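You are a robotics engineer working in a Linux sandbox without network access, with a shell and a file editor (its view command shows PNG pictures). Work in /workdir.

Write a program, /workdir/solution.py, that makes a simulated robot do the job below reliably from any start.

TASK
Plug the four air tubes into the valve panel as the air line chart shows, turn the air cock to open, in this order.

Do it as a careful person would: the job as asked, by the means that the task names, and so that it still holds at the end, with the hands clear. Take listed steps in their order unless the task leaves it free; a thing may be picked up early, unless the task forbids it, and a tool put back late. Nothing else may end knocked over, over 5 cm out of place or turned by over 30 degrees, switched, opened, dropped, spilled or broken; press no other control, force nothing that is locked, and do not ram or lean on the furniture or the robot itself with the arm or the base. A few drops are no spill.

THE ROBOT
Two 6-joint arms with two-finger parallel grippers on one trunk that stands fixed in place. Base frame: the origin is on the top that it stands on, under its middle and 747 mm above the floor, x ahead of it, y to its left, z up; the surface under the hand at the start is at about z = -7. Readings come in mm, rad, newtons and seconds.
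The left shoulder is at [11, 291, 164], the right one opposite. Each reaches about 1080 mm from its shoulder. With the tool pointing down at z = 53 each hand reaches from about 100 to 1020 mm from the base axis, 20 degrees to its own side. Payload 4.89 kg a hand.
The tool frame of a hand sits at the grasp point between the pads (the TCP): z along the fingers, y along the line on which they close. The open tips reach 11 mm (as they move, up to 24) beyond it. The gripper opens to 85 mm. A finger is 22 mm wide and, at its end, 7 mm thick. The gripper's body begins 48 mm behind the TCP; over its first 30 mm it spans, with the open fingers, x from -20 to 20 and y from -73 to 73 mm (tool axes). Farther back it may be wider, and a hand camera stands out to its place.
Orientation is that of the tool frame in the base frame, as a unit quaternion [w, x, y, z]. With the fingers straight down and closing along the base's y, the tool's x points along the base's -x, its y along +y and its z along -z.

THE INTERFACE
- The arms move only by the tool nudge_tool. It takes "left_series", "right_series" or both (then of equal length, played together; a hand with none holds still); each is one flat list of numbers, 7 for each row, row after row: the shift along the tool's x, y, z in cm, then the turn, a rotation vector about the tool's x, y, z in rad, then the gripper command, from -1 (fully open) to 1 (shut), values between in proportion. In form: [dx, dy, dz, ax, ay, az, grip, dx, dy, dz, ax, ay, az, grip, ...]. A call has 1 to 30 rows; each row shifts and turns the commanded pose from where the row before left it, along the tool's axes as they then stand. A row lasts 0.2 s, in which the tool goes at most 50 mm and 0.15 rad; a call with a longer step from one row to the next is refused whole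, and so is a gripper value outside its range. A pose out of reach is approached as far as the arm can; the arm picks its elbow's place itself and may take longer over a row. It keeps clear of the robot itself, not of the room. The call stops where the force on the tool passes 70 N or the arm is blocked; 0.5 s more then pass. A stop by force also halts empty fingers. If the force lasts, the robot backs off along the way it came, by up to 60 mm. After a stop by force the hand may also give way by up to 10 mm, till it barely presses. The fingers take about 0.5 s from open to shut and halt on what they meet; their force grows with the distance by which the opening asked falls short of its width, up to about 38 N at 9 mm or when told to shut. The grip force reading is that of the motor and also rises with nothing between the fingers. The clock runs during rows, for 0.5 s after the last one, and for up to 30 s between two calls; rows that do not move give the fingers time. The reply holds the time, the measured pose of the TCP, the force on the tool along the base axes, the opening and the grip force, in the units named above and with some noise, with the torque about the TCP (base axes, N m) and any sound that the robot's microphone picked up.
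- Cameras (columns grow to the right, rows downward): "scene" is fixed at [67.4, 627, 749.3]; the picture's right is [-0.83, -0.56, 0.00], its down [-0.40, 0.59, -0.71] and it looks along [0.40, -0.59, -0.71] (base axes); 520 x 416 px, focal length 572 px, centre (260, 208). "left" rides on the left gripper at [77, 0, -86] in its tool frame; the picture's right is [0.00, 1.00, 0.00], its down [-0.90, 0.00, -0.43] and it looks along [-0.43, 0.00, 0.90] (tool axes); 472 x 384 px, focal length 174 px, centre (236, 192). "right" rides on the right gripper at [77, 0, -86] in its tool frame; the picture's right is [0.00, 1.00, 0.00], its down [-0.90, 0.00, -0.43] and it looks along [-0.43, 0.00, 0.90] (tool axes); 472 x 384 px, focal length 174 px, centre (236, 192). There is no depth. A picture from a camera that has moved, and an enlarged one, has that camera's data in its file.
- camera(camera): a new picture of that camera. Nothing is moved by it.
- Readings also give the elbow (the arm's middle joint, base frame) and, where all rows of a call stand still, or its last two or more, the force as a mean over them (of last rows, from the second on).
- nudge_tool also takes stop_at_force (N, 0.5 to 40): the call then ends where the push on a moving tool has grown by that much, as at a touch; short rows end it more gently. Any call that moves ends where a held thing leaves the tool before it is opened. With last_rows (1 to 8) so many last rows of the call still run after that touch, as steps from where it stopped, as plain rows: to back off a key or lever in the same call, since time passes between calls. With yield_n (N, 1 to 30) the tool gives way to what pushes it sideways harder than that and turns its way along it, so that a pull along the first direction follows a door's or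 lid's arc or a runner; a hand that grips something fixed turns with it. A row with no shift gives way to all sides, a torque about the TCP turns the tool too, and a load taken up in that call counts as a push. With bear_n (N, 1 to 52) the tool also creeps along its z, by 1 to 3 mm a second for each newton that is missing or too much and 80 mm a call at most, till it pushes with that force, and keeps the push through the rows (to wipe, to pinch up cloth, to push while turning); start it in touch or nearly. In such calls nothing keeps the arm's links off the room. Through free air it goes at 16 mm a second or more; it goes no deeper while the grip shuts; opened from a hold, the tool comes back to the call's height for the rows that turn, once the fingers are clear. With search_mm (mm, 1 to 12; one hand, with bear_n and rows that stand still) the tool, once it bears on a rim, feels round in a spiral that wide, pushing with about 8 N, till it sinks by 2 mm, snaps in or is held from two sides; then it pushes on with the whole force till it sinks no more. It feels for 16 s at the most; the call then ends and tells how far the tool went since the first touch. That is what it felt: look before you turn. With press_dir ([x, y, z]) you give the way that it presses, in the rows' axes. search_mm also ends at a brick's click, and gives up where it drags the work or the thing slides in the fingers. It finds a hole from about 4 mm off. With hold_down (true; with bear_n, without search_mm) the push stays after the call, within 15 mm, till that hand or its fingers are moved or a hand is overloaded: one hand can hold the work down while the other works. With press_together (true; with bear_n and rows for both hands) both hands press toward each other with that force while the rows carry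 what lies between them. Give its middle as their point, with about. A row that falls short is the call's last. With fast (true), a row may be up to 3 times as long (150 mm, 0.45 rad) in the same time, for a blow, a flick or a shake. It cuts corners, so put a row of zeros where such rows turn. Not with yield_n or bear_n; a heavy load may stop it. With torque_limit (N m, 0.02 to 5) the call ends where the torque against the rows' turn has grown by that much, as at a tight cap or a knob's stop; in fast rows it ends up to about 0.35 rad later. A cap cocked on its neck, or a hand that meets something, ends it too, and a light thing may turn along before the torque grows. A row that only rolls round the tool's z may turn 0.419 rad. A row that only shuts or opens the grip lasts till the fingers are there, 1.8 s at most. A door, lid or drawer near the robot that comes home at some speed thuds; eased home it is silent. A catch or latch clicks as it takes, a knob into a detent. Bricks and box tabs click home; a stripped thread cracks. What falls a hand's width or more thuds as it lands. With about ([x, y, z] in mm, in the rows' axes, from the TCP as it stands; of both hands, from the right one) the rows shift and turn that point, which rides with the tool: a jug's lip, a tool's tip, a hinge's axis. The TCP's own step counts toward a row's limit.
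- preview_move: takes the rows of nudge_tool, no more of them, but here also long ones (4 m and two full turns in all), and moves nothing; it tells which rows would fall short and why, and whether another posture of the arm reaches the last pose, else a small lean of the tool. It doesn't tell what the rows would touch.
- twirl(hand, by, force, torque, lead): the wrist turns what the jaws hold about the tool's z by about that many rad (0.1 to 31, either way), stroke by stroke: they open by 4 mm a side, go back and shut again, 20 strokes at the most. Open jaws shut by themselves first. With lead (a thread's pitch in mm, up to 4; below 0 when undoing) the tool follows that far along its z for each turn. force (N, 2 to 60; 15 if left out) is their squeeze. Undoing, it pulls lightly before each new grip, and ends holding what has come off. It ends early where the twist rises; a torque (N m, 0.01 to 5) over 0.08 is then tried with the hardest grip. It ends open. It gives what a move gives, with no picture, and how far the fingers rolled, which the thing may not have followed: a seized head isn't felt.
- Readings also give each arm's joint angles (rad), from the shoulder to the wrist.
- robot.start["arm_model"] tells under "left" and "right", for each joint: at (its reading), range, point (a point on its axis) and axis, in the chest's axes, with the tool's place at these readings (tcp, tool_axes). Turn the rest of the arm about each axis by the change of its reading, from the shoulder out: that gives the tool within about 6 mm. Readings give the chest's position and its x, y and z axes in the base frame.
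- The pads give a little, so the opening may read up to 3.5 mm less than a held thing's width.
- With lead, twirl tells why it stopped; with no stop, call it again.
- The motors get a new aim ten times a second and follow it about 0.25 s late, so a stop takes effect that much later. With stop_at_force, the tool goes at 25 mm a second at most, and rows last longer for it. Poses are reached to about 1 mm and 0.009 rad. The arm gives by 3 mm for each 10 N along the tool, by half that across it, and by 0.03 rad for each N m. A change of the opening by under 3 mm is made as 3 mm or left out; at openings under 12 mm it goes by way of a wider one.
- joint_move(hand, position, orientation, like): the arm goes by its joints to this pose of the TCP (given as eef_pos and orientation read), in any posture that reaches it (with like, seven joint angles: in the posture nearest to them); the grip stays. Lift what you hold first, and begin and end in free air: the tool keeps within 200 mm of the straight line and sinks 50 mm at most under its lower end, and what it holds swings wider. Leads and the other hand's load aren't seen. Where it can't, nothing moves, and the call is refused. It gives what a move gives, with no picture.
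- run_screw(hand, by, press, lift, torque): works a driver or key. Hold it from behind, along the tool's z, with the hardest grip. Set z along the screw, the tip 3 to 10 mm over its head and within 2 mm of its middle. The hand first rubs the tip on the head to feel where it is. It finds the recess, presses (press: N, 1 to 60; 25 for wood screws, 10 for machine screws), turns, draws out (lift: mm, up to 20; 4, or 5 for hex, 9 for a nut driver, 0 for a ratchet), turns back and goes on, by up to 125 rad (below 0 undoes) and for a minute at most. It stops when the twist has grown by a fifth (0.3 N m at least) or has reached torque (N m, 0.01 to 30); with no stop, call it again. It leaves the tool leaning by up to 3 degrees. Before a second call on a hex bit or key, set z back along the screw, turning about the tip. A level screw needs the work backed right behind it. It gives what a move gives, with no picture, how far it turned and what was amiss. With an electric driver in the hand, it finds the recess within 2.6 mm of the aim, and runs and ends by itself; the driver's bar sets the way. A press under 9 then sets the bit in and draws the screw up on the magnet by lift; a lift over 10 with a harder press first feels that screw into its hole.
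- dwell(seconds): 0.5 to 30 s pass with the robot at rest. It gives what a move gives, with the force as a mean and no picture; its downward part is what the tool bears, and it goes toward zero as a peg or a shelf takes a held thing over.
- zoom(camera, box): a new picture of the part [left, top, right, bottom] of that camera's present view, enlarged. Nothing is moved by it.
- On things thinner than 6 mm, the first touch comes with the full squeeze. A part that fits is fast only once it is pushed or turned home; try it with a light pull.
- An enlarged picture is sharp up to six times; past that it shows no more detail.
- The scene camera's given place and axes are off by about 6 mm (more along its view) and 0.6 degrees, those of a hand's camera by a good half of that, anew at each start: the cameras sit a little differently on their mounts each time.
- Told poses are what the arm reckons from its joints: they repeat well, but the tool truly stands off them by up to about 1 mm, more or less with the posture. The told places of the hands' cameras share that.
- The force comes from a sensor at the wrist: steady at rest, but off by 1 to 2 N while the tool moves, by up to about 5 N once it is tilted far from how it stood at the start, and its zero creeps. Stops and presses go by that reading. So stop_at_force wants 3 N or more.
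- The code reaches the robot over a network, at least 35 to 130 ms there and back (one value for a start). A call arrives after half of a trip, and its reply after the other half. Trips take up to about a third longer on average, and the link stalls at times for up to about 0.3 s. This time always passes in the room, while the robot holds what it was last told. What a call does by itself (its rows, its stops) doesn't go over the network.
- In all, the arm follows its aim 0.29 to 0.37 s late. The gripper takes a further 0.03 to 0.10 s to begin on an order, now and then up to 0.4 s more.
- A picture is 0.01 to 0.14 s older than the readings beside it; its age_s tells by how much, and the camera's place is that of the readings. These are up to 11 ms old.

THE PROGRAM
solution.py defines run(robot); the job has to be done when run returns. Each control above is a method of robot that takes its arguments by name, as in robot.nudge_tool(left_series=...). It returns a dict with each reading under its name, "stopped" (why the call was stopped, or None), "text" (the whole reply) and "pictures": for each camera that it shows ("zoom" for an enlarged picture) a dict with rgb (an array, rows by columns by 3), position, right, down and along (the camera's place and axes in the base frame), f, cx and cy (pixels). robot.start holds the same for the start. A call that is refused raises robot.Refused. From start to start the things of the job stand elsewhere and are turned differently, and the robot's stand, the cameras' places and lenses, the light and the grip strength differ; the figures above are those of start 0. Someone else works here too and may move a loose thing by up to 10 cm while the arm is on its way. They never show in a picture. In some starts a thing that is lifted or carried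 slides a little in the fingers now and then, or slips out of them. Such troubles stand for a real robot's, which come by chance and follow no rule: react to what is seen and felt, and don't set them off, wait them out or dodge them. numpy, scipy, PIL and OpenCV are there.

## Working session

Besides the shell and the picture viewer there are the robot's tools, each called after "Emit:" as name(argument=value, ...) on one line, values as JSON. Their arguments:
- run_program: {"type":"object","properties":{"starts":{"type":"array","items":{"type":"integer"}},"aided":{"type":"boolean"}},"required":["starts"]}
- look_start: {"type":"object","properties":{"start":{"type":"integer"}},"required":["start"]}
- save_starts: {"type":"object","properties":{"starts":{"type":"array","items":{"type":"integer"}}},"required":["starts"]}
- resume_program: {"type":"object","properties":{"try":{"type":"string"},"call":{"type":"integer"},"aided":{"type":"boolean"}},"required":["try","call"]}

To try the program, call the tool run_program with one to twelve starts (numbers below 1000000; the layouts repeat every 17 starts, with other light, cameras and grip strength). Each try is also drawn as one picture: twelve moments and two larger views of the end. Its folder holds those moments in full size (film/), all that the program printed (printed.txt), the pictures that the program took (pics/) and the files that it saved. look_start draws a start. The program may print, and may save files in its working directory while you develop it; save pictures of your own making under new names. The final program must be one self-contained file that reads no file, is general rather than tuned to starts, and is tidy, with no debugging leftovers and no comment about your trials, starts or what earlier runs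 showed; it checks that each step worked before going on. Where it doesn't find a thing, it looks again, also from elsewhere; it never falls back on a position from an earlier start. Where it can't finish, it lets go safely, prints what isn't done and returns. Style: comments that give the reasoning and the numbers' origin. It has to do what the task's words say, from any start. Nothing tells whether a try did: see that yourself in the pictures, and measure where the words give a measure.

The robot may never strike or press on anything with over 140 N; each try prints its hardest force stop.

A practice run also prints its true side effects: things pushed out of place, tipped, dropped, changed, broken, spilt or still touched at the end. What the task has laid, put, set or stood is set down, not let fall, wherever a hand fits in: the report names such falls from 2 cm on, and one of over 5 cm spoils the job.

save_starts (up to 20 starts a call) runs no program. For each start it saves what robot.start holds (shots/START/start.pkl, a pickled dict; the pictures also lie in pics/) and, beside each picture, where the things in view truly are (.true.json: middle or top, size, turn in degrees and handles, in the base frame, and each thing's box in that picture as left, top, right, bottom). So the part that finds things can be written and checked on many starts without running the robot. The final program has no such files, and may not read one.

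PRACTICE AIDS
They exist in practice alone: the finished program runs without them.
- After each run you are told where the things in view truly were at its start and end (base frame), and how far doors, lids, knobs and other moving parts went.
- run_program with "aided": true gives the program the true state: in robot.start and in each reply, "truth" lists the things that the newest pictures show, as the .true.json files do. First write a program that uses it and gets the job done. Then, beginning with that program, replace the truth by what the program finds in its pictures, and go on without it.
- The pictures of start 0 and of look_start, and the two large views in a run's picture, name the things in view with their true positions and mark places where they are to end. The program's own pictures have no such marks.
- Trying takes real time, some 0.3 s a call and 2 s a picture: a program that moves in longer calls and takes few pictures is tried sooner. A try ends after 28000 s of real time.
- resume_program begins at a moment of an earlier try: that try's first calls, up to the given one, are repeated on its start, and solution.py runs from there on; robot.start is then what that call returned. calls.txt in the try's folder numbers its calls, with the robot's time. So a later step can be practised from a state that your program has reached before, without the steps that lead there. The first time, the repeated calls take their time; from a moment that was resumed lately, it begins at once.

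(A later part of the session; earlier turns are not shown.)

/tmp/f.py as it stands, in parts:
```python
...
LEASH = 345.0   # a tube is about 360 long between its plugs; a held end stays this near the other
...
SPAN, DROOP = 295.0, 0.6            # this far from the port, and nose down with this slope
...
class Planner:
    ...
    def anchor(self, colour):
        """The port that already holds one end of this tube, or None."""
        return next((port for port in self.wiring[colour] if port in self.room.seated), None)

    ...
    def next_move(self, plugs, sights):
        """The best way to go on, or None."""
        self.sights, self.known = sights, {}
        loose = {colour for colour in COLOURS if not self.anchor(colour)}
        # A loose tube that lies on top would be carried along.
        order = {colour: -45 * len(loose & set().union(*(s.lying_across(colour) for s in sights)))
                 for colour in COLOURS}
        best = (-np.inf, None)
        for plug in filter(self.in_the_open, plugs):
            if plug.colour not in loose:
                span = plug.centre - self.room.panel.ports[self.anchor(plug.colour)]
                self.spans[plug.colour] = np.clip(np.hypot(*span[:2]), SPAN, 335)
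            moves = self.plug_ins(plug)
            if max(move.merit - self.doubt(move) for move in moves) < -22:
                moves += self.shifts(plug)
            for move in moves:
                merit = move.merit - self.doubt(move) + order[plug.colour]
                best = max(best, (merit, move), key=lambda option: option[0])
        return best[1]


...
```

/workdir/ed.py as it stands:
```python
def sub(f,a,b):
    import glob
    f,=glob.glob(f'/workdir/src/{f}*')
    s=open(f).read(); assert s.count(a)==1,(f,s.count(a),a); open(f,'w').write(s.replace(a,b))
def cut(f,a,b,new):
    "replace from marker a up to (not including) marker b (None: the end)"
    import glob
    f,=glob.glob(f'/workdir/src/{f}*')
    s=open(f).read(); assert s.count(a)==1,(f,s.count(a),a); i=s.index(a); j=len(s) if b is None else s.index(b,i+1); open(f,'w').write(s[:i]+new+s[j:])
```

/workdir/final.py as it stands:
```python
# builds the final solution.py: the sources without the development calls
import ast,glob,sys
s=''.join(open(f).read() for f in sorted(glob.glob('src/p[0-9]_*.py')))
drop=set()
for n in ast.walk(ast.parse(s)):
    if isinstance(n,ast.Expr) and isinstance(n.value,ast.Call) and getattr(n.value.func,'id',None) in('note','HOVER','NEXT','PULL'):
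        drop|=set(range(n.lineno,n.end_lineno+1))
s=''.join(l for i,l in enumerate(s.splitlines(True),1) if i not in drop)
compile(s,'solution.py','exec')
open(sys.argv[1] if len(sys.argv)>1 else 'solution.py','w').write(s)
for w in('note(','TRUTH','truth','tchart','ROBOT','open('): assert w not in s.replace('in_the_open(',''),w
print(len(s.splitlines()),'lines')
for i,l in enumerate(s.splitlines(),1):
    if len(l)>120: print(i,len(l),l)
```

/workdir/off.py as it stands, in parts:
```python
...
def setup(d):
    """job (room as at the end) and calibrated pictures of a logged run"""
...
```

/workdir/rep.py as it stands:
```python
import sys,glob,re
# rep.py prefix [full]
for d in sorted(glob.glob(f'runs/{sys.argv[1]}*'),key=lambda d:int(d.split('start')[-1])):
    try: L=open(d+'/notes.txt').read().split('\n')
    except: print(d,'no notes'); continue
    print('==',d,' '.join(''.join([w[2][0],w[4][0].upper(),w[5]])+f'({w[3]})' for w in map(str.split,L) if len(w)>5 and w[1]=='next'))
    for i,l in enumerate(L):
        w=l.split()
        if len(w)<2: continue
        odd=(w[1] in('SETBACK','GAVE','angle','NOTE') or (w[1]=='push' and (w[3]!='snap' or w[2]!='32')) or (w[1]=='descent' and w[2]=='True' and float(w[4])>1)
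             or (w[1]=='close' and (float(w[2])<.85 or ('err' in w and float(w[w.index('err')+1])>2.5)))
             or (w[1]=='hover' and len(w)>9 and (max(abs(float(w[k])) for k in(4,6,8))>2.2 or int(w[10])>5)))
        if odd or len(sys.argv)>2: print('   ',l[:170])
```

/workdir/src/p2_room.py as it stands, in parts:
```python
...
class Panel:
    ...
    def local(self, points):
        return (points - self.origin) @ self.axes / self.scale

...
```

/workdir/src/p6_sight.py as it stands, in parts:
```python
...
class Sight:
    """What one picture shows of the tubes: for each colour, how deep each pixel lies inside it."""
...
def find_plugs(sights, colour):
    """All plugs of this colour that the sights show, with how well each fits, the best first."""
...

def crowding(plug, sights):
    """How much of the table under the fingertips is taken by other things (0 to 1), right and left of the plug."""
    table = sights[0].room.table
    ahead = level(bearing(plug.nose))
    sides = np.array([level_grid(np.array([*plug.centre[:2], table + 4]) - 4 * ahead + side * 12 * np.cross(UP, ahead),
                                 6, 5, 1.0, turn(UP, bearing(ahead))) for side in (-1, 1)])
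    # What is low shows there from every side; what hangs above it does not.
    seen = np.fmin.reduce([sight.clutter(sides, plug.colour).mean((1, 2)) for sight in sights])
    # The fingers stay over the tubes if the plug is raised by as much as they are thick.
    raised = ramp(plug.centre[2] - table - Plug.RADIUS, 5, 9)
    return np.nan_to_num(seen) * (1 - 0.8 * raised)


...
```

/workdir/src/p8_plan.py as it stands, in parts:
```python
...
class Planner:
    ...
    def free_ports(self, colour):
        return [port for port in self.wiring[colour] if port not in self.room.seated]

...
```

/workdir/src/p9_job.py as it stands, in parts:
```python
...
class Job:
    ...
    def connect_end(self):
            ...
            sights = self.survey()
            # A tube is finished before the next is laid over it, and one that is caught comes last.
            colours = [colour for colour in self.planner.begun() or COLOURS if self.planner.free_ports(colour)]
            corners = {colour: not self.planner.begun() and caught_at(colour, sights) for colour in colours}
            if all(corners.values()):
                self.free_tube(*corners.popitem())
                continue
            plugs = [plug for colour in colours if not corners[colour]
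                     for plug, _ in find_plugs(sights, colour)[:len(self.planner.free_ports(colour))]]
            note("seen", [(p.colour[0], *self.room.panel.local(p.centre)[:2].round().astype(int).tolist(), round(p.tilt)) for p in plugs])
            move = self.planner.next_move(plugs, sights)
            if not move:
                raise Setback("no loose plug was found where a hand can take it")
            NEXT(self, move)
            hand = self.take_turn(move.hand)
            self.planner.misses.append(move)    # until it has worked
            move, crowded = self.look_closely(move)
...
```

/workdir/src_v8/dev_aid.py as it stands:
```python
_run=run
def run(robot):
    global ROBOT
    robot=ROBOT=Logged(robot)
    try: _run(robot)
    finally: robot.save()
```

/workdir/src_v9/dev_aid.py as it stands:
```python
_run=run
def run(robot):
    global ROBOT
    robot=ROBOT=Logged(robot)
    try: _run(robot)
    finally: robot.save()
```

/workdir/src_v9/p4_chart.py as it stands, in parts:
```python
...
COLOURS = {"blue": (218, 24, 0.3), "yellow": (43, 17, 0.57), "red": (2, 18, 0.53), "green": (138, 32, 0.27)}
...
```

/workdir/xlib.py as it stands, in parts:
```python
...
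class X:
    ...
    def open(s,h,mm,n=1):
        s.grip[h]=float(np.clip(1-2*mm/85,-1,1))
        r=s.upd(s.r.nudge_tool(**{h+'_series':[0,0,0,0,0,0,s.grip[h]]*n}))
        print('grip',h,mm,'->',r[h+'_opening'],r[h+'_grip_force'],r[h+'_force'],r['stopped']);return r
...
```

```bash
cd /workdir && python - <<'E'
from ed import *
sub('p6','''def crowding(plug, sights):''','''def plugs_in_view(sights, colour):
    """The plugs of this colour.  An arm may hide one from one side; then a single good view has to do."""
    found = find_plugs(sights, colour)
    if not found:
        found = [(plug, fit) for sight in sights for plug, fit in find_plugs([sight], colour) if fit > 0.85]
        found = sorted(found, key=lambda f: -f[1])[:1]
    return [plug for plug, _ in found]


def crowding(plug, sights):''')
sub('p9','for plug, _ in find_plugs(sights, colour)[:len(self.planner.free_ports(colour))]]','for plug in plugs_in_view(sights, colour)[:len(self.planner.free_ports(colour))]]')
E
cat > t_tmp.py <<'E'
from off import *
# single-view finds: true ones and false ones (colours that are fully seated)
for d in sys.argv[1:]:
  log,pics,job=setup(d); room=job.room; P=room.panel; pl=job.planner; false=[]; true=[]
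  for l in open(f'{d}/notes.txt'):
    w=l.split()
    if w[1]=='next': port,col=w[5],w[2]
    if w[1]=='push' and w[3]=='snap': room.seated[port]=col
    if w[1]=='seen':
        call=int(w[0]); old=eval(l.split('seen')[1]); ps=[p for p in pics if p.call<=call][-4:]; ps=[p for p in ps if p.call>call-8 and p.at[2]>300]
        S=[Sight(p,room) for p in ps]
        for c in COLOURS:
            if len(pl.free_ports(c))==2: continue
            for s in S:
                for p,f in find_plugs([s],c):
                    q=P.local(p.centre)
                    ok=any(a[0]==c[0] and np.hypot(a[1]-q[0],a[2]-q[1])<20 for a in old)
                    (true if ok else false).append(round(f,2) if ok else (call,c,*q.round().tolist(),round(f,2)))
  print(d,'true',sorted(true),'\n   false',false)
E
ls -d runs/052*111[0-6] | OMP_NUM_THREADS=1 xargs -P 2 -n 1 python t_tmp.py
```

```text
runs/052_start1111 true [0.89, 0.9, 0.91, 0.97, 0.99, 1.0, 1.0, 1.0] 
   false []
runs/052_start1110 true [0.84, 0.85, 0.9, 0.97, 0.98, 0.98, 0.99, 0.99, 1.0] 
   false [(273, 'blue', 76.0, 360.0, -45.0, 0.96), (273, 'blue', 78.0, 354.0, -45.0, 0.9), (277, 'blue', 78.0, 354.0, -45.0, 0.9)]
runs/052_start1113 true [0.89, 0.9, 0.91, 0.97, 0.98, 0.98, 0.98] 
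   false []
runs/052_start1112 true [0.77, 0.9, 0.9, 0.91, 0.91, 0.91, 0.92, 0.92, 0.92, 1.0, 1.0] 
   false []
runs/052_start1114 true [0.88, 0.9, 0.95, 0.97, 0.98, 0.98, 0.99] 
   false []
runs/052_start1115 true [0.84, 0.9, 0.9, 0.91, 0.91, 0.97, 0.98, 0.99] 
   false [(151, 'blue', 385.0, -620.0, -32.0, 0.86)]
runs/052_start1116 true [0.85, 0.86, 0.88, 0.92, 0.98, 0.99, 0.99] 
   false [(169, 'yellow', 227.0, 226.0, -45.0, 0.87)]
```

```bash
cd /workdir && python - <<'E'
from ed import *
sub('p8','''                span = plug.centre - self.room.panel.ports[self.anchor(plug.colour)]
                self.spans[plug.colour] = np.clip(np.hypot(*span[:2]), SPAN, 335)
''','''                span = np.hypot(*(plug.centre - self.room.panel.ports[self.anchor(plug.colour)])[:2])
                if span > 1.2 * LEASH:  # farther than its tube reaches: something else of that colour
                    continue
                self.spans[plug.colour] = np.clip(span, SPAN, 335)
''')
E
python final.py /tmp/f.py && ./build.sh src/dev_log.py src/dev_note.py src/dev_aid.py && python t_smoke.py 043_start1057 2>&1 | tail -2; python t_m.py 052_start1110 273 | head -3;  cp -r src src_v10
```

```text
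2003 lines
043_start1057 red D 0 [('b', 123, -174, -2.0), ('b', 86, 216, -inf), ('y', 259, -281, -4.0), ('y', 194, 106, -4.0), ('r', 146, -223, -0.0), ('r', 139, 170, -0.0), ('g', 252, 29, -3.0)]
    B left [220. 200. -45.] -0.0    4 left [220. 200. -45.] -0.0    D left [220. 200. -45.] -0.0    1 left [220. 200. -45.] -0.0
time 0.2 ('blue', 'left', 'C', np.float64(-15.0), None, 0)
blue [ 79. 349. -35.] 71 set() [('lC', 0, -15.0, None), ('rC', -4, -25.0, None)]
```

Emit:
run_program(starts=[1117,1118,1119,1120,1121,1124,1125,1126,1129,1131,1132,1133])

```text
start 1117: the program ran to its end; ended at 629 s after 368 calls; force stops 0; side effects: none; picture: runs/053_start1117/film.png
truly, at the start (base frame, mm): blue air tube middle [272.0, 190.0, -4.0]; blue air plug middle [256.0, 389.0, -1.0], turned -5.0 degrees; blue air plug middle [332.0, 1.0, -1.0], turned -146.0 degrees; yellow air tube middle [456.0, 67.0, -4.0]; yellow air plug middle [338.0, 227.0, -1.0], turned -122.0 degrees; yellow air plug middle [562.0, -102.0, -1.0], turned 25.0 degrees; red air tube middle [385.0, 172.0, -1.0]; red air plug middle [367.0, 373.0, -1.0], turned 7.0 degrees; red air plug middle [392.0, -28.0, -1.0], turned 179.0 degrees; green air tube middle [497.0, 64.0, -1.0]; green air plug middle [402.0, 236.0, -1.0], turned -161.0 degrees; green air plug middle [618.0, -89.0, 0.0], turned -70.0 degrees; air cock middle [276.0, -156.0, 36.0], turned to 0.0 degrees (shut 0.0, open 90.0); air line chart middle [583.0, 226.0, 127.0], turned -81.0 degrees
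truly, at the end (base frame, mm): blue air tube middle [222.0, 89.0, 150.0]; blue air plug middle [239.0, -1.0, 50.0], turned 124.0 degrees; blue air plug middle [195.0, 156.0, 50.0], turned -34.0 degrees; yellow air tube middle [181.0, 213.0, 149.0]; yellow air plug middle [201.0, 123.0, 50.0], turned 146.0 degrees; yellow air plug middle [179.0, 288.0, 50.0], turned -43.0 degrees; red air tube middle [249.0, -16.0, 107.0]; red air plug middle [208.0, 90.0, 50.0], turned -124.0 degrees; red air plug middle [252.0, -69.0, 50.0], turned 32.0 degrees; green air tube middle [223.0, 130.0, 146.0]; green air plug middle [193.0, 219.0, 50.0], turned 14.0 degrees; green air plug middle [215.0, 57.0, 50.0], turned -16.0 degrees; air cock middle [309.0, -177.0, 36.0], turned to 90.0 degrees (shut 0.0, open 90.0)
truly, parts that move: air cock turns from 0 (shut) to 90 (open) degrees: 0 at the start, 0 to 90 on the way, 90 at the end
real time 933 cpu 70

start 1118: the program ran to its end; ended at 594 s after 334 calls; force stops 0; side effects: none; picture: runs/053_start1118/film.png
truly, at the start (base frame, mm): blue air tube middle [311.0, 215.0, 0.0]; blue air plug middle [230.0, 399.0, 0.0], turned -157.0 degrees; blue air plug middle [399.0, 34.0, 1.0], turned 25.0 degrees; yellow air tube middle [315.0, 109.0, -2.0]; yellow air plug middle [306.0, 309.0, 0.0], turned -4.0 degrees; yellow air plug middle [349.0, -89.0, 0.0], turned -163.0 degrees; red air tube middle [448.0, 32.0, -2.0]; red air plug middle [430.0, 232.0, 0.0], turned -174.0 degrees; red air plug middle [469.0, -168.0, 0.0], turned 7.0 degrees; green air tube middle [504.0, 128.0, -2.0]; green air plug middle [441.0, 318.0, 0.0], turned -153.0 degrees; green air plug middle [545.0, -67.0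, 0.0], turned 4.0 degrees; air cock middle [269.0, -166.0, 38.0], turned to 0.0 degrees (shut 0.0, open 90.0); air line chart middle [630.0, 207.0, 118.0], turned -82.0 degrees
truly, at the end (base frame, mm): blue air tube middle [226.0, 82.0, 151.0]; blue air plug middle [207.0, 151.0, 52.0], turned 121.0 degrees; blue air plug middle [241.0, -9.0, 51.0], turned -14.0 degrees; yellow air tube middle [210.0, 203.0, 152.0]; yellow air plug middle [200.0, 284.0, 52.0], turned 153.0 degrees; yellow air plug middle [212.0, 118.0, 51.0], turned -33.0 degrees; red air tube middle [248.0, 19.0, 147.0]; red air plug middle [216.0, 84.0, 52.0], turned 135.0 degrees; red air plug middle [251.0, -78.0, 51.0], turned -61.0 degrees; green air tube middle [216.0, 140.0, 152.0]; green air plug middle [209.0, 214.0, 52.0], turned 132.0 degrees; green air plug middle [222.0, 51.0, 52.0], turned -64.0 degrees; air cock middle [301.0, -190.0, 38.0], turned to 90.0 degrees (shut 0.0, open 90.0)
truly, parts that move: air cock turns from 0 (shut) to 90 (open) degrees: 0 at the start, 0 to 90 on the way, 90 at the end
real time 906 cpu 84

start 1119: the program ran to its end; ended at 575 s after 315 calls; force stops 0; side effects: none; picture: runs/053_start1119/film.png
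truly, at the start (base frame, mm): blue air tube middle [353.0, -80.0, -5.0]; blue air plug middle [378.0, 120.0, -2.0], turned 177.0 degrees; blue air plug middle [308.0, -277.0, -2.0], turned -14.0 degrees; yellow air tube middle [397.0, -125.0, -2.0]; yellow air plug middle [445.0, 59.0, -2.0], turned -37.0 degrees; yellow air plug middle [431.0, -302.0, 0.0], turned -108.0 degrees; red air tube middle [452.0, 86.0, 2.0]; red air plug middle [509.0, 277.0, -2.0], turned 173.0 degrees; red air plug middle [423.0, -111.0, -2.0], turned -18.0 degrees; green air tube middle [430.0, -30.0, -4.0]; green air plug middle [460.0, 167.0, -2.0], turned -179.0 degrees; green air plug middle [362.0, -219.0, -2.0], turned -44.0 degrees; air cock middle [198.0, -243.0, 37.0], turned to 0.0 degrees (shut 0.0, open 90.0); air line chart middle [624.0, -27.0, 130.0], turned -99.0 degrees
truly, at the end (base frame, mm): blue air tube middle [238.0, 22.0, 146.0]; blue air plug middle [215.0, -77.0, 51.0], turned 109.0 degrees; blue air plug middle [226.0, 93.0, 51.0], turned -35.0 degrees; yellow air tube middle [248.0, 159.0, 141.0]; yellow air plug middle [221.0, 58.0, 51.0], turned -169.0 degrees; yellow air plug middle [256.0, 228.0, 51.0], turned -67.0 degrees; red air tube middle [235.0, -46.0, 141.0]; red air plug middle [216.0, 23.0, 52.0], turned 124.0 degrees; red air plug middle [205.0, -150.0, 51.0], turned -90.0 degrees; green air tube middle [249.0, 83.0, 146.0]; green air plug middle [246.0, 155.0, 51.0], turned 126.0 degrees; green air plug middle [212.0, -12.0, 52.0], turned -57.0 degrees; air cock middle [223.0, -276.0, 37.0], turned to 90.0 degrees (shut 0.0, open 90.0)
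truly, parts that move: air cock turns from 0 (shut) to 90 (open) degrees: 0 at the start, 0 to 90 on the way, 90 at the end
real time 815 cpu 77

start 1120: the program ran to its end; ended at 652 s after 368 calls; force stops 0; side effects: none; picture: runs/053_start1120/film.png
truly, at the start (base frame, mm): blue air tube middle [235.0, 101.0, -4.0]; blue air plug middle [211.0, 301.0, -2.0], turned 0.0 degrees; blue air plug middle [300.0, -84.0, -2.0], turned -141.0 degrees; yellow air tube middle [352.0, -56.0, -4.0]; yellow air plug middle [336.0, 145.0, -2.0], turned -179.0 degrees; yellow air plug middle [367.0, -256.0, -2.0], turned 1.0 degrees; red air tube middle [340.0, 157.0, -4.0]; red air plug middle [290.0, 352.0, -2.0], turned 13.0 degrees; red air plug middle [388.0, -39.0, -2.0], turned -169.0 degrees; green air tube middle [363.0, 56.0, 2.0]; green air plug middle [327.0, 249.0, -1.0], turned -24.0 degrees; green air plug middle [443.0, -127.0, -1.0], turned -135.0 degrees; air cock middle [237.0, -233.0, 36.0], turned to 0.0 degrees (shut 0.0, open 90.0); air line chart middle [546.0, 73.0, 122.0], turned -78.0 degrees
truly, at the end (base frame, mm): blue air tube middle [171.0, -3.0, 150.0]; blue air plug middle [199.0, -76.0, 50.0], turned -131.0 degrees; blue air plug middle [156.0, 83.0, 50.0], turned 35.0 degrees; yellow air tube middle [154.0, 139.0, 150.0]; yellow air plug middle [163.0, 50.0, 50.0], turned 155.0 degrees; yellow air plug middle [141.0, 217.0, 50.0], turned 3.0 degrees; red air tube middle [228.0, -90.0, 115.0]; red air plug middle [169.0, 16.0, 50.0], turned -143.0 degrees; red air plug middle [213.0, -146.0, 50.0], turned 50.0 degrees; green air tube middle [166.0, 72.0, 151.0]; green air plug middle [176.0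, -17.0, 50.0], turned 152.0 degrees; green air plug middle [155.0, 147.0, 50.0], turned -44.0 degrees; air cock middle [270.0, -255.0, 36.0], turned to 90.0 degrees (shut 0.0, open 90.0)
truly, parts that move: air cock turns from 0 (shut) to 90 (open) degrees: 0 at the start, 0 to 90 on the way, 90 at the end
real time 946 cpu 88

start 1121: the program ran to its end; ended at 638 s after 345 calls; force stops 0; side effects: none; picture: runs/053_start1121/film.png
truly, at the start (base frame, mm): blue air tube middle [313.0, 110.0, 7.0]; blue air plug middle [316.0, 310.0, 5.0], turned -57.0 degrees; blue air plug middle [350.0, -86.0, 5.0], turned -123.0 degrees; yellow air tube middle [399.0, -57.0, 2.0]; yellow air plug middle [429.0, 141.0, 4.0], turned 175.0 degrees; yellow air plug middle [348.0, -252.0, 4.0], turned -17.0 degrees; red air tube middle [327.0, -11.0, 2.0]; red air plug middle [319.0, 190.0, 4.0], turned -178.0 degrees; red air plug middle [337.0, -213.0, 4.0], turned 3.0 degrees; green air tube middle [482.0, 51.0, 2.0]; green air plug middle [484.0, 252.0, 4.0], turned 138.0 degrees; green air plug middle [486.0, -151.0, 4.0], turned 158.0 degrees; air cock middle [265.0, -198.0, 42.0], turned to 0.0 degrees (shut 0.0, open 90.0); air line chart middle [642.0, 57.0, 121.0], turned -86.0 degrees
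truly, at the end (base frame, mm): blue air tube middle [260.0, 58.0, 154.0]; blue air plug middle [257.0, -37.0, 56.0], turned 126.0 degrees; blue air plug middle [243.0, 128.0, 56.0], turned -41.0 degrees; yellow air tube middle [250.0, 183.0, 156.0]; yellow air plug middle [244.0, 93.0, 56.0], turned 138.0 degrees; yellow air plug middle [253.0, 261.0, 56.0], turned -23.0 degrees; red air tube middle [269.0, -38.0, 150.0]; red air plug middle [258.0, -108.0, 56.0], turned -144.0 degrees; red air plug middle [244.0, 60.0, 56.0], turned 45.0 degrees; green air tube middle [250.0, 117.0, 156.0]; green air plug middle [254.0, 190.0, 56.0], turned 140.0 degrees; green air plug middle [245.0, 26.0, 56.0], turned -60.0 degrees; air cock middle [294.0, -226.0, 42.0], turned to 90.0 degrees (shut 0.0, open 90.0)
truly, parts that move: air cock turns from 0 (shut) to 90 (open) degrees: 0 at the start, 0 to 90 on the way, 90 at the end
real time 942 cpu 102

start 1124: the program ran to its end; ended at 652 s after 382 calls; force stops 0; side effects: none; picture: runs/053_start1124/film.png
truly, at the start (base frame, mm): blue air tube middle [322.0, 74.0, 1.0]; blue air plug middle [323.0, 275.0, 3.0], turned -7.0 degrees; blue air plug middle [336.0, -127.0, 3.0], turned -174.0 degrees; yellow air tube middle [369.0, 98.0, 1.0]; yellow air plug middle [362.0, 299.0, 3.0], turned 2.0 degrees; yellow air plug middle [373.0, -104.0, 3.0], turned -180.0 degrees; red air tube middle [411.0, 122.0, 3.0]; red air plug middle [417.0, 321.0, 4.0], turned -10.0 degrees; red air plug middle [423.0, -79.0, 3.0], turned -175.0 degrees; green air tube middle [402.0, 30.0, 3.0]; green air plug middle [415.0, 217.0, 4.0], turned -61.0 degrees; green air plug middle [403.0, -167.0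, 3.0], turned 8.0 degrees; air cock middle [256.0, -214.0, 41.0], turned to 0.0 degrees (shut 0.0, open 90.0); air line chart middle [603.0, 119.0, 133.0], turned -84.0 degrees
truly, at the end (base frame, mm): blue air tube middle [240.0, -2.0, 138.0]; blue air plug middle [238.0, -54.0, 55.0], turned -130.0 degrees; blue air plug middle [215.0, 110.0, 55.0], turned 57.0 degrees; yellow air tube middle [230.0, 175.0, 151.0]; yellow air plug middle [216.0, 245.0, 55.0], turned 146.0 degrees; yellow air plug middle [218.0, 76.0, 55.0], turned -70.0 degrees; red air tube middle [242.0, -22.0, 149.0]; red air plug middle [243.0, -125.0, 55.0], turned 139.0 degrees; red air plug middle [220.0, 42.0, 55.0], turned -59.0 degrees; green air tube middle [236.0, 97.0, 148.0]; green air plug middle [222.0, 8.0, 55.0], turned 142.0 degrees; green air plug middle [222.0, 174.0, 55.0], turned -36.0 degrees; air cock middle [286.0, -240.0, 41.0], turned to 90.0 degrees (shut 0.0, open 90.0)
truly, parts that move: air cock turns from 0 (shut) to 90 (open) degrees: 0 at the start, 0 to 90 on the way, 90 at the end
real time 954 cpu 110

start 1125: the program ran to its end; ended at 732 s after 435 calls; force stops 0; side effects: none; picture: runs/053_start1125/film.png
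truly, at the start (base frame, mm): blue air tube middle [286.0, 105.0, 0.0]; blue air plug middle [234.0, 298.0, 3.0], turned 4.0 degrees; blue air plug middle [359.0, -83.0, 3.0], turned -157.0 degrees; yellow air tube middle [442.0, 30.0, 0.0]; yellow air plug middle [362.0, 215.0, 3.0], turned -156.0 degrees; yellow air plug middle [515.0, -158.0, 3.0], turned 28.0 degrees; red air tube middle [342.0, 69.0, 0.0]; red air plug middle [294.0, 266.0, 3.0], turned -167.0 degrees; red air plug middle [391.0, -126.0, 3.0], turned 14.0 degrees; green air tube middle [539.0, -1.0, 4.0]; green air plug middle [435.0, 151.0, 3.0], turned -130.0 degrees; green air plug middle [696.0, -100.0, 4.0], turned 23.0 degrees; air cock middle [279.0, -207.0, 42.0], turned to 0.0 degrees (shut 0.0, open 90.0); air line chart middle [599.0, 180.0, 140.0], turned -77.0 degrees
truly, at the end (base frame, mm): blue air tube middle [236.0, 15.0, 141.0]; blue air plug middle [187.0, 114.0, 56.0], turned -91.0 degrees; blue air plug middle [236.0, -47.0, 56.0], turned 43.0 degrees; yellow air tube middle [179.0, 175.0, 156.0]; yellow air plug middle [167.0, 251.0, 56.0], turned 158.0 degrees; yellow air plug middle [195.0, 81.0, 56.0], turned -21.0 degrees; red air tube middle [253.0, -47.0, 147.0]; red air plug middle [202.0, 47.0, 56.0], turned -145.0 degrees; red air plug middle [252.0, -118.0, 56.0], turned 61.0 degrees; green air tube middle [221.0, 103.0, 141.0]; green air plug middle [184.0, 180.0, 56.0], turned 130.0 degrees; green air plug middle [210.0, 12.0, 56.0], turned -135.0 degrees; air cock middle [314.0, -229.0, 42.0], turned to 90.0 degrees (shut 0.0, open 90.0)
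truly, parts that move: air cock turns from 0 (shut) to 90 (open) degrees: 0 at the start, 0 to 90 on the way, 90 at the end
real time 1052 cpu 76

start 1126: the program ran to its end; ended at 555 s after 318 calls; force stops 0; side effects: none; picture: runs/053_start1126/film.png
truly, at the start (base frame, mm): blue air tube middle [408.0, 144.0, -3.0]; blue air plug middle [379.0, 343.0, 0.0], turned 9.0 degrees; blue air plug middle [409.0, -57.0, 0.0], turned 171.0 degrees; yellow air tube middle [416.0, 84.0, -1.0]; yellow air plug middle [356.0, 270.0, 0.0], turned 8.0 degrees; yellow air plug middle [409.0, -114.0, 0.0], turned 169.0 degrees; red air tube middle [450.0, 83.0, -3.0]; red air plug middle [400.0, 277.0, 0.0], turned -160.0 degrees; red air plug middle [478.0, -117.0, 0.0], turned 5.0 degrees; green air tube middle [508.0, 125.0, -3.0]; green air plug middle [456.0, 320.0, 0.0], turned -159.0 degrees; green air plug middle [533.0, -74.0, 0.0], turned 2.0 degrees; air cock middle [294.0, -175.0, 39.0], turned to 0.0 degrees (shut 0.0, open 90.0); air line chart middle [638.0, 224.0, 126.0], turned -81.0 degrees
truly, at the end (base frame, mm): blue air tube middle [263.0, 90.0, 148.0]; blue air plug middle [230.0, 156.0, 53.0], turned 148.0 degrees; blue air plug middle [265.0, -11.0, 53.0], turned -51.0 degrees; yellow air tube middle [233.0, 207.0, 155.0]; yellow air plug middle [222.0, 295.0, 53.0], turned -157.0 degrees; yellow air plug middle [235.0, 121.0, 54.0], turned -37.0 degrees; red air tube middle [277.0, -13.0, 146.0]; red air plug middle [240.0, 86.0, 54.0], turned -143.0 degrees; red air plug middle [275.0, -84.0, 53.0], turned 54.0 degrees; green air tube middle [239.0, 144.0, 154.0]; green air plug middle [245.0, 51.0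, 53.0], turned 125.0 degrees; green air plug middle [232.0, 222.0, 53.0], turned -30.0 degrees; air cock middle [328.0, -200.0, 39.0], turned to 90.0 degrees (shut 0.0, open 90.0)
truly, parts that move: air cock turns from 0 (shut) to 90 (open) degrees: 0 at the start, 0 to 90 on the way, 90 at the end
real time 816 cpu 80

start 1129: the program ran to its end; ended at 587 s after 316 calls; force stops 0; side effects: none; picture: runs/053_start1129/film.png
truly, at the start (base frame, mm): blue air tube middle [297.0, 62.0, 2.0]; blue air plug middle [251.0, 258.0, 5.0], turned 8.0 degrees; blue air plug middle [361.0, -129.0, 5.0], turned -160.0 degrees; yellow air tube middle [360.0, -42.0, 2.0]; yellow air plug middle [304.0, 152.0, 5.0], turned 18.0 degrees; yellow air plug middle [404.0, -238.0, 5.0], turned -169.0 degrees; red air tube middle [390.0, 178.0, 2.0]; red air plug middle [386.0, 380.0, 5.0], turned -179.0 degrees; red air plug middle [397.0, -23.0, 5.0], turned 2.0 degrees; green air tube middle [420.0, 38.0, 2.0]; green air plug middle [400.0, 238.0, 5.0], turned -180.0 degrees; green air plug middle [479.0, -153.0, 5.0], turned 25.0 degrees; air cock middle [206.0, -187.0, 43.0], turned to 0.0 degrees (shut 0.0, open 90.0); air line chart middle [548.0, 91.0, 125.0], turned -87.0 degrees
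truly, at the end (base frame, mm): blue air tube middle [192.0, 74.0, 153.0]; blue air plug middle [190.0, -25.0, 57.0], turned 137.0 degrees; blue air plug middle [167.0, 140.0, 57.0], turned -42.0 degrees; yellow air tube middle [187.0, 205.0, 152.0]; yellow air plug middle [169.0, 106.0, 57.0], turned 150.0 degrees; yellow air plug middle [170.0, 275.0, 57.0], turned -52.0 degrees; red air tube middle [200.0, 6.0, 150.0]; red air plug middle [172.0, 71.0, 57.0], turned 137.0 degrees; red air plug middle [194.0, -97.0, 57.0], turned -53.0 degrees; green air tube middle [193.0, 135.0, 151.0]; green air plug middle [175.0, 203.0, 57.0], turned 128.0 degrees; green air plug middle [174.0, 37.0, 57.0], turned -50.0 degrees; air cock middle [236.0, -214.0, 43.0], turned to 90.0 degrees (shut 0.0, open 90.0)
truly, parts that move: air cock turns from 0 (shut) to 90 (open) degrees: 0 at the start, 0 to 90 on the way, 90 at the end
real time 853 cpu 76

start 1131: the program ran to its end; ended at 575 s after 323 calls; force stops 0; side effects: none; picture: runs/053_start1131/film.png
truly, at the start (base frame, mm): blue air tube middle [393.0, -70.0, -4.0]; blue air plug middle [327.0, 102.0, -2.0], turned -121.0 degrees; blue air plug middle [387.0, -264.0, -2.0], turned -24.0 degrees; yellow air tube middle [336.0, 41.0, -5.0]; yellow air plug middle [334.0, 242.0, -3.0], turned -173.0 degrees; yellow air plug middle [315.0, -161.0, -3.0], turned -6.0 degrees; red air tube middle [377.0, 149.0, -5.0]; red air plug middle [309.0, 338.0, -3.0], turned -154.0 degrees; red air plug middle [411.0, -50.0, -3.0], turned 5.0 degrees; green air tube middle [424.0, 56.0, -5.0]; green air plug middle [424.0, 256.0, -3.0], turned -9.0 degrees; green air plug middle [468.0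, -140.0, -3.0], turned -160.0 degrees; air cock middle [264.0, -253.0, 37.0], turned to 0.0 degrees (shut 0.0, open 90.0); air line chart middle [575.0, 117.0, 125.0], turned -76.0 degrees
truly, at the end (base frame, mm): blue air tube middle [230.0, -36.0, 98.0]; blue air plug middle [181.0, 81.0, 52.0], turned 145.0 degrees; blue air plug middle [226.0, -88.0, 52.0], turned 89.0 degrees; yellow air tube middle [171.0, 140.0, 152.0]; yellow air plug middle [188.0, 46.0, 52.0], turned 154.0 degrees; yellow air plug middle [166.0, 222.0, 53.0], turned 4.0 degrees; red air tube middle [241.0, -103.0, 122.0]; red air plug middle [240.0, -161.0, 52.0], turned -139.0 degrees; red air plug middle [194.0, 10.0, 52.0], turned 35.0 degrees; green air tube middle [192.0, 54.0, 152.0]; green air plug middle [202.0, -25.0, 52.0], turned -168.0 degrees; green air plug middle [180.0, 148.0, 52.0], turned 50.0 degrees; air cock middle [299.0, -277.0, 37.0], turned to 90.0 degrees (shut 0.0, open 90.0)
truly, parts that move: air cock turns from 0 (shut) to 90 (open) degrees: 0 at the start, 0 to 90 on the way, 90 at the end
real time 894 cpu 81

start 1132: the program ran to its end; ended at 571 s after 317 calls; force stops 0; side effects: none; picture: runs/053_start1132/film.png
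truly, at the start (base frame, mm): blue air tube middle [396.0, 68.0, -3.0]; blue air plug middle [325.0, 253.0, -2.0], turned 6.0 degrees; blue air plug middle [415.0, -129.0, -2.0], turned 176.0 degrees; yellow air tube middle [303.0, 132.0, -5.0]; yellow air plug middle [241.0, 323.0, -2.0], turned 18.0 degrees; yellow air plug middle [341.0, -61.0, -2.0], turned 179.0 degrees; red air tube middle [334.0, 216.0, -5.0]; red air plug middle [236.0, 387.0, -2.0], turned -140.0 degrees; red air plug middle [378.0, 23.0, -2.0], turned 4.0 degrees; green air tube middle [432.0, 184.0, -5.0]; green air plug middle [377.0, 376.0, -2.0], turned -157.0 degrees; green air plug middle [441.0, -14.0, -2.0], turned -7.0 degrees; air cock middle [239.0, -163.0, 35.0], turned to 0.0 degrees (shut 0.0, open 90.0); air line chart middle [579.0, 72.0, 120.0], turned -86.0 degrees
truly, at the end (base frame, mm): blue air tube middle [191.0, 62.0, 147.0]; blue air plug middle [157.0, 147.0, 49.0], turned -81.0 degrees; blue air plug middle [201.0, -9.0, 49.0], turned 40.0 degrees; yellow air tube middle [179.0, 181.0, 137.0]; yellow air plug middle [141.0, 277.0, 49.0], turned -72.0 degrees; yellow air plug middle [164.0, 114.0, 49.0], turned 45.0 degrees; red air tube middle [214.0, -10.0, 142.0]; red air plug middle [216.0, -78.0, 49.0], turned -159.0 degrees; red air plug middle [171.0, 81.0, 49.0], turned 74.0 degrees; green air tube middle [187.0, 114.0, 142.0]; green air plug middle [156.0, 209.0, 49.0], turned -109.0 degrees; green air plug middle [178.0, 48.0, 49.0], turned 58.0 degrees; air cock middle [272.0, -184.0, 35.0], turned to 90.0 degrees (shut 0.0, open 90.0)
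truly, parts that move: air cock turns from 0 (shut) to 90 (open) degrees: 0 at the start, 0 to 90 on the way, 90 at the end
real time 866 cpu 81

start 1133: the program ran to its end; ended at 576 s after 314 calls; force stops 0; side effects: none; picture: runs/053_start1133/film.png
truly, at the start (base frame, mm): blue air tube middle [186.0, 109.0, 4.0]; blue air plug middle [302.0, -57.0, 7.0], turned -147.0 degrees; yellow air tube middle [326.0, -7.0, 6.0]; yellow air plug middle [254.0, 179.0, 7.0], turned 8.0 degrees; yellow air plug middle [440.0, -171.0, 7.0], turned -137.0 degrees; red air tube middle [264.0, 82.0, 4.0]; red air plug middle [138.0, 240.0, 7.0], turned 127.0 degrees; red air plug middle [405.0, -62.0, 7.0], turned 151.0 degrees; green air tube middle [251.0, 147.0, 5.0]; green air plug middle [142.0, 317.0, 7.0], turned -144.0 degrees; green air plug middle [339.0, -34.0, 7.0], turned 1.0 degrees; air cock middle [275.0, -239.0, 46.0], turned to 0.0 degrees (shut 0.0, open 90.0); air line chart middle [444.0, 224.0, 141.0], turned -59.0 degrees
truly, at the end (base frame, mm): blue air tube middle [152.0, -31.0, 157.0]; blue air plug middle [82.0, 43.0, 61.0], turned -98.0 degrees; blue air plug middle [181.0, -98.0, 61.0], turned 73.0 degrees; yellow air tube middle [86.0, 71.0, 136.0]; yellow air plug middle [100.0, 12.0, 61.0], turned -89.0 degrees; yellow air plug middle [18.0, 168.0, 61.0], turned 18.0 degrees; red air tube middle [186.0, -93.0, 158.0]; red air plug middle [220.0, -162.0, 61.0], turned -123.0 degrees; red air plug middle [118.0, -18.0, 61.0], turned 69.0 degrees; green air tube middle [126.0, 28.0, 153.0]; green air plug middle [57.0, 105.0, 61.0], turned -110.0 degrees; green air plug middle [137.0, -49.0, 61.0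], turned 79.0 degrees; air cock middle [315.0, -249.0, 46.0], turned to 90.0 degrees (shut 0.0, open 90.0)
truly, parts that move: air cock turns from 0 (shut) to 90 (open) degrees: 0 at the start, 0 to 90 on the way, 90 at the end
real time 894 cpu 82
```

```bash
cd /workdir; python rep.py 053 | grep -v -E "NOTE turn|angle (89|90)"
```

```text
== runs/053_start1117 rLD(-1) rL3(0) yR2(-4) yRA(-1) bR1(-7) bRC(0) gL4(-3) gRB(0)
    248 NOTE beside [ 377. -282.  -44.] 
    248 NOTE freeing [44, 56, 76, 80, 86] 2 25.0
== runs/053_start1118 bR1(-1) bRC(-9) gRB(-2) gR4(0) rR3(-2) rRD(0) yR2(-2) yRA(-1)
== runs/053_start1119 bR1(-1) bLC(0) rR3(-3) rLD(0) gRB(0) gR4(0) yRA(0) yR2(-9)
== runs/053_start1120 bLC(-3) bL1(0) bR1(0) gRB(-5) gR4(-2) rLD(-1) rL3(0) yR2(-3) yRA(-3)
    115 push 32 None [4.3, 5.3, -12.8] 10.3 5.4 -3.9 1 : it sank and bears ag
    116 push 50 None None 19.2 8.7 -3.8 2 
    117 SETBACK the blue plug did not click into port 1
== runs/053_start1121 gRB(-1) gL4(0) yR2(-1) yRA(0) bR1(-12) bLC(0) rL~(-24) rLD(-1) rL3(0)
    196 descent True True 2.6
== runs/053_start1124 bLC(-2) bL1(0) yRA(-3) yL~(-28) yR2(0) rR3(-3) rLD(0) gR4(-2) gLB(-1)
    134 close 0.84 [-0.   5.8  0. ] [0. 0.] 
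== runs/053_start1125 rLD(0) rL3(0) bLC(-3) bR1(0) yR2(-3) yRA(-4) gL4(-1) gR~(-25) gL~(-27) gLB(-6)
    236 push 32 None [-4.2, 1.0, -11.1] 12.4 -4.7 -2.2 1 ): it sank and bears a
    240 push 50 snap None 16.7 1.0 -2.3 1 
    257 NOTE beside [ 449. -272.  -44.] 
    257 NOTE freeing [4, 8, 14, 16, 18] 2 5.0
== runs/053_start1126 rLD(0) rL3(0) gRB(-2) gR4(0) yR2(-3) yLA(-8) bR1(-1) bRC(0)
== runs/053_start1129 rR3(-3) rRD(0) bR1(-3) bRC(-1) gRB(-4) gR4(0) yLA(-7) yR2(-2)
== runs/053_start1131 rLD(-1) rL3(0) bLC(-1) bL1(0) yR2(-3) yLA(-2) gLB(-4) gL4(-1)
    294 NOTE held back 10 1 1 28.0
    302 NOTE unseen D
== runs/053_start1132 bLC(-2) bL1(0) gL4(-1) gLB(0) rLD(-2) rL3(0) yL2(-10) yRA(0)
    265 NOTE held back 10 1 1 3.0
    267 NOTE held back 10 2 1 3.0
== runs/053_start1133 bRC(-3) bL1(0) yL2(-23) yLA(-7) gL4(-6) gLB(-1) rLD(-5) rL3(0)
    128 descent True True 4.0
```

```bash
cd /workdir && python final.py && python -m py_compile solution.py && cp solution.py final_v1.py && md5sum solution.py && grep -n -E "print\(|open\(|pickle|truth" solution.py; sed -n '/def push_home/,/def plug_in/p;/def open_cock/,$p' solution.py
```

```text
2003 lines
0615f8f234bbc98493cace1de8975424  solution.py
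1344:    def in_the_open(self, plug):
1999:        print(f"Stopped: {setback}. Not done: {'; '.join(job.undone())}.")
2003:        print(f"The hands have not gone back to rest: {setback}.")
    def push_home(self, held, seat):
        """Feel for the bore and push; tells whether the plug clicked in.  The hand gives
        way about the plug's tip, for about its own TCP the push would cock the plug."""
        hand = self.hand
        # Push fits take up to 45 N, but much less keeps the plug from sliding in the fingers.
        # The search can leave a side load that wedges the nipple, so the harder pushes yield to that.
        pushes = dict(bear_n=32, search_mm=6), dict(bear_n=50, yield_n=3), dict(bear_n=52, yield_n=3)
        for attempt, push in enumerate(pushes):
            if attempt == 2 or seat.p[2] - hand.pose.p[2] > Plug.NIPPLE:
                # It has slid or turned in the fingers.  The bore holds it while they grip anew.
                hand.set_gap(PICK_GAP)
                hand.move(shifted(seat, -7 * UP))
                hand.set_gap(0)
                self.check_hold()
            reply = hand.send(STILL * (1 + attempt), press_dir=held.nose.tolist(), about=held.tip.tolist(), **push)
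            off = held.in_room(hand.pose).tip - held.in_room(seat).tip
            if "snap" in str(reply.get("heard")):
                return True
            if not 4 < -off[2] < 24 or np.hypot(*off[:2]) > 8:     # still on the rim, or beside it
                break
        return False

    def plug_in(self, move, held):
    def open_cock(self):
        """Push the lever round with shut fingers: so near the shoulder, a hand has no room to turn with it."""
        hand, _ = self.best_lever_push(self.room.panel.place(Panel.COCK), 0)
        axis, angle = self.see_cock(self.take_turn(hand))
        if angle < OPEN_ENOUGH:
            hand, R = self.best_lever_push(axis, angle)
            behind = self.lever_push(axis, angle, R, 8)
            # An arch may lean over the lever, and fingers that shut there would trap it.  They
            # shut high above, and come from the far side, which at worst pushes it away.
            self.take_turn(hand).set_gap(0)
            hand.travel(shifted(self.lever_push(axis, 100, R), 40 * UP))
            hand.reach(shifted(behind, 40 * UP), step=15)
            hand.reach(behind, step=5, stop_at_force=8)
            # The arm gives under a stiff lever, so it is led on until the force tells of the stop at 90.
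            # From a standstill, that force has first to match the lever's own: up to 40.
            late = max(angle, 78)
            gently = dict(step=1.3, stop_at_force=40 if angle > 70 else 16)
            for low, high, options in ((angle, late, {}), (late, 106, gently)):
                reply = hand.move(*(self.lever_push(axis, a, R) for a in np.arange(low, high + 1, 3)), **options)
                if reply["stopped"]:
                    break
            back = shifted(hand.pose, -6 * self.room.panel.axes[:, 0])
            hand.reach(back, shifted(back, 40 * UP), step=8)
            angle = self.see_cock(hand)[1]
        if angle < OPEN_ENOUGH - self.failures:
            raise Setback(f"the air cock stands at {angle:.0f} of 90 degrees")
        self.cock_open = True

    # ---- all of it

    def stand_clear(self):
        for hand in (self.hand, self.hand.other):
            hand.gap = FULL_GAP
            hand.park()

    def undone(self):
        """What is left of the job, in words."""
        empty = [f"no tube is in port {port}" for port in Panel.PORTS if port not in self.room.seated]
        return empty + ([] if self.cock_open else ["the air cock is not open"])


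def run(robot):
    job = Job(robot)
    try:
        for step in (job.rise, job.find_panel, job.find_chart, job.measure_ports, job.find_chart):
            job.persist(step, 2)
        job.connect_tubes()
        job.persist(job.open_cock, 4)   # only now that no port is open to the air
    except Setback as setback:
        print(f"Stopped: {setback}. Not done: {'; '.join(job.undone())}.")
    try:
        job.persist(job.stand_clear, 3)
    except Setback as setback:
        print(f"The hands have not gone back to rest: {setback}.")
```

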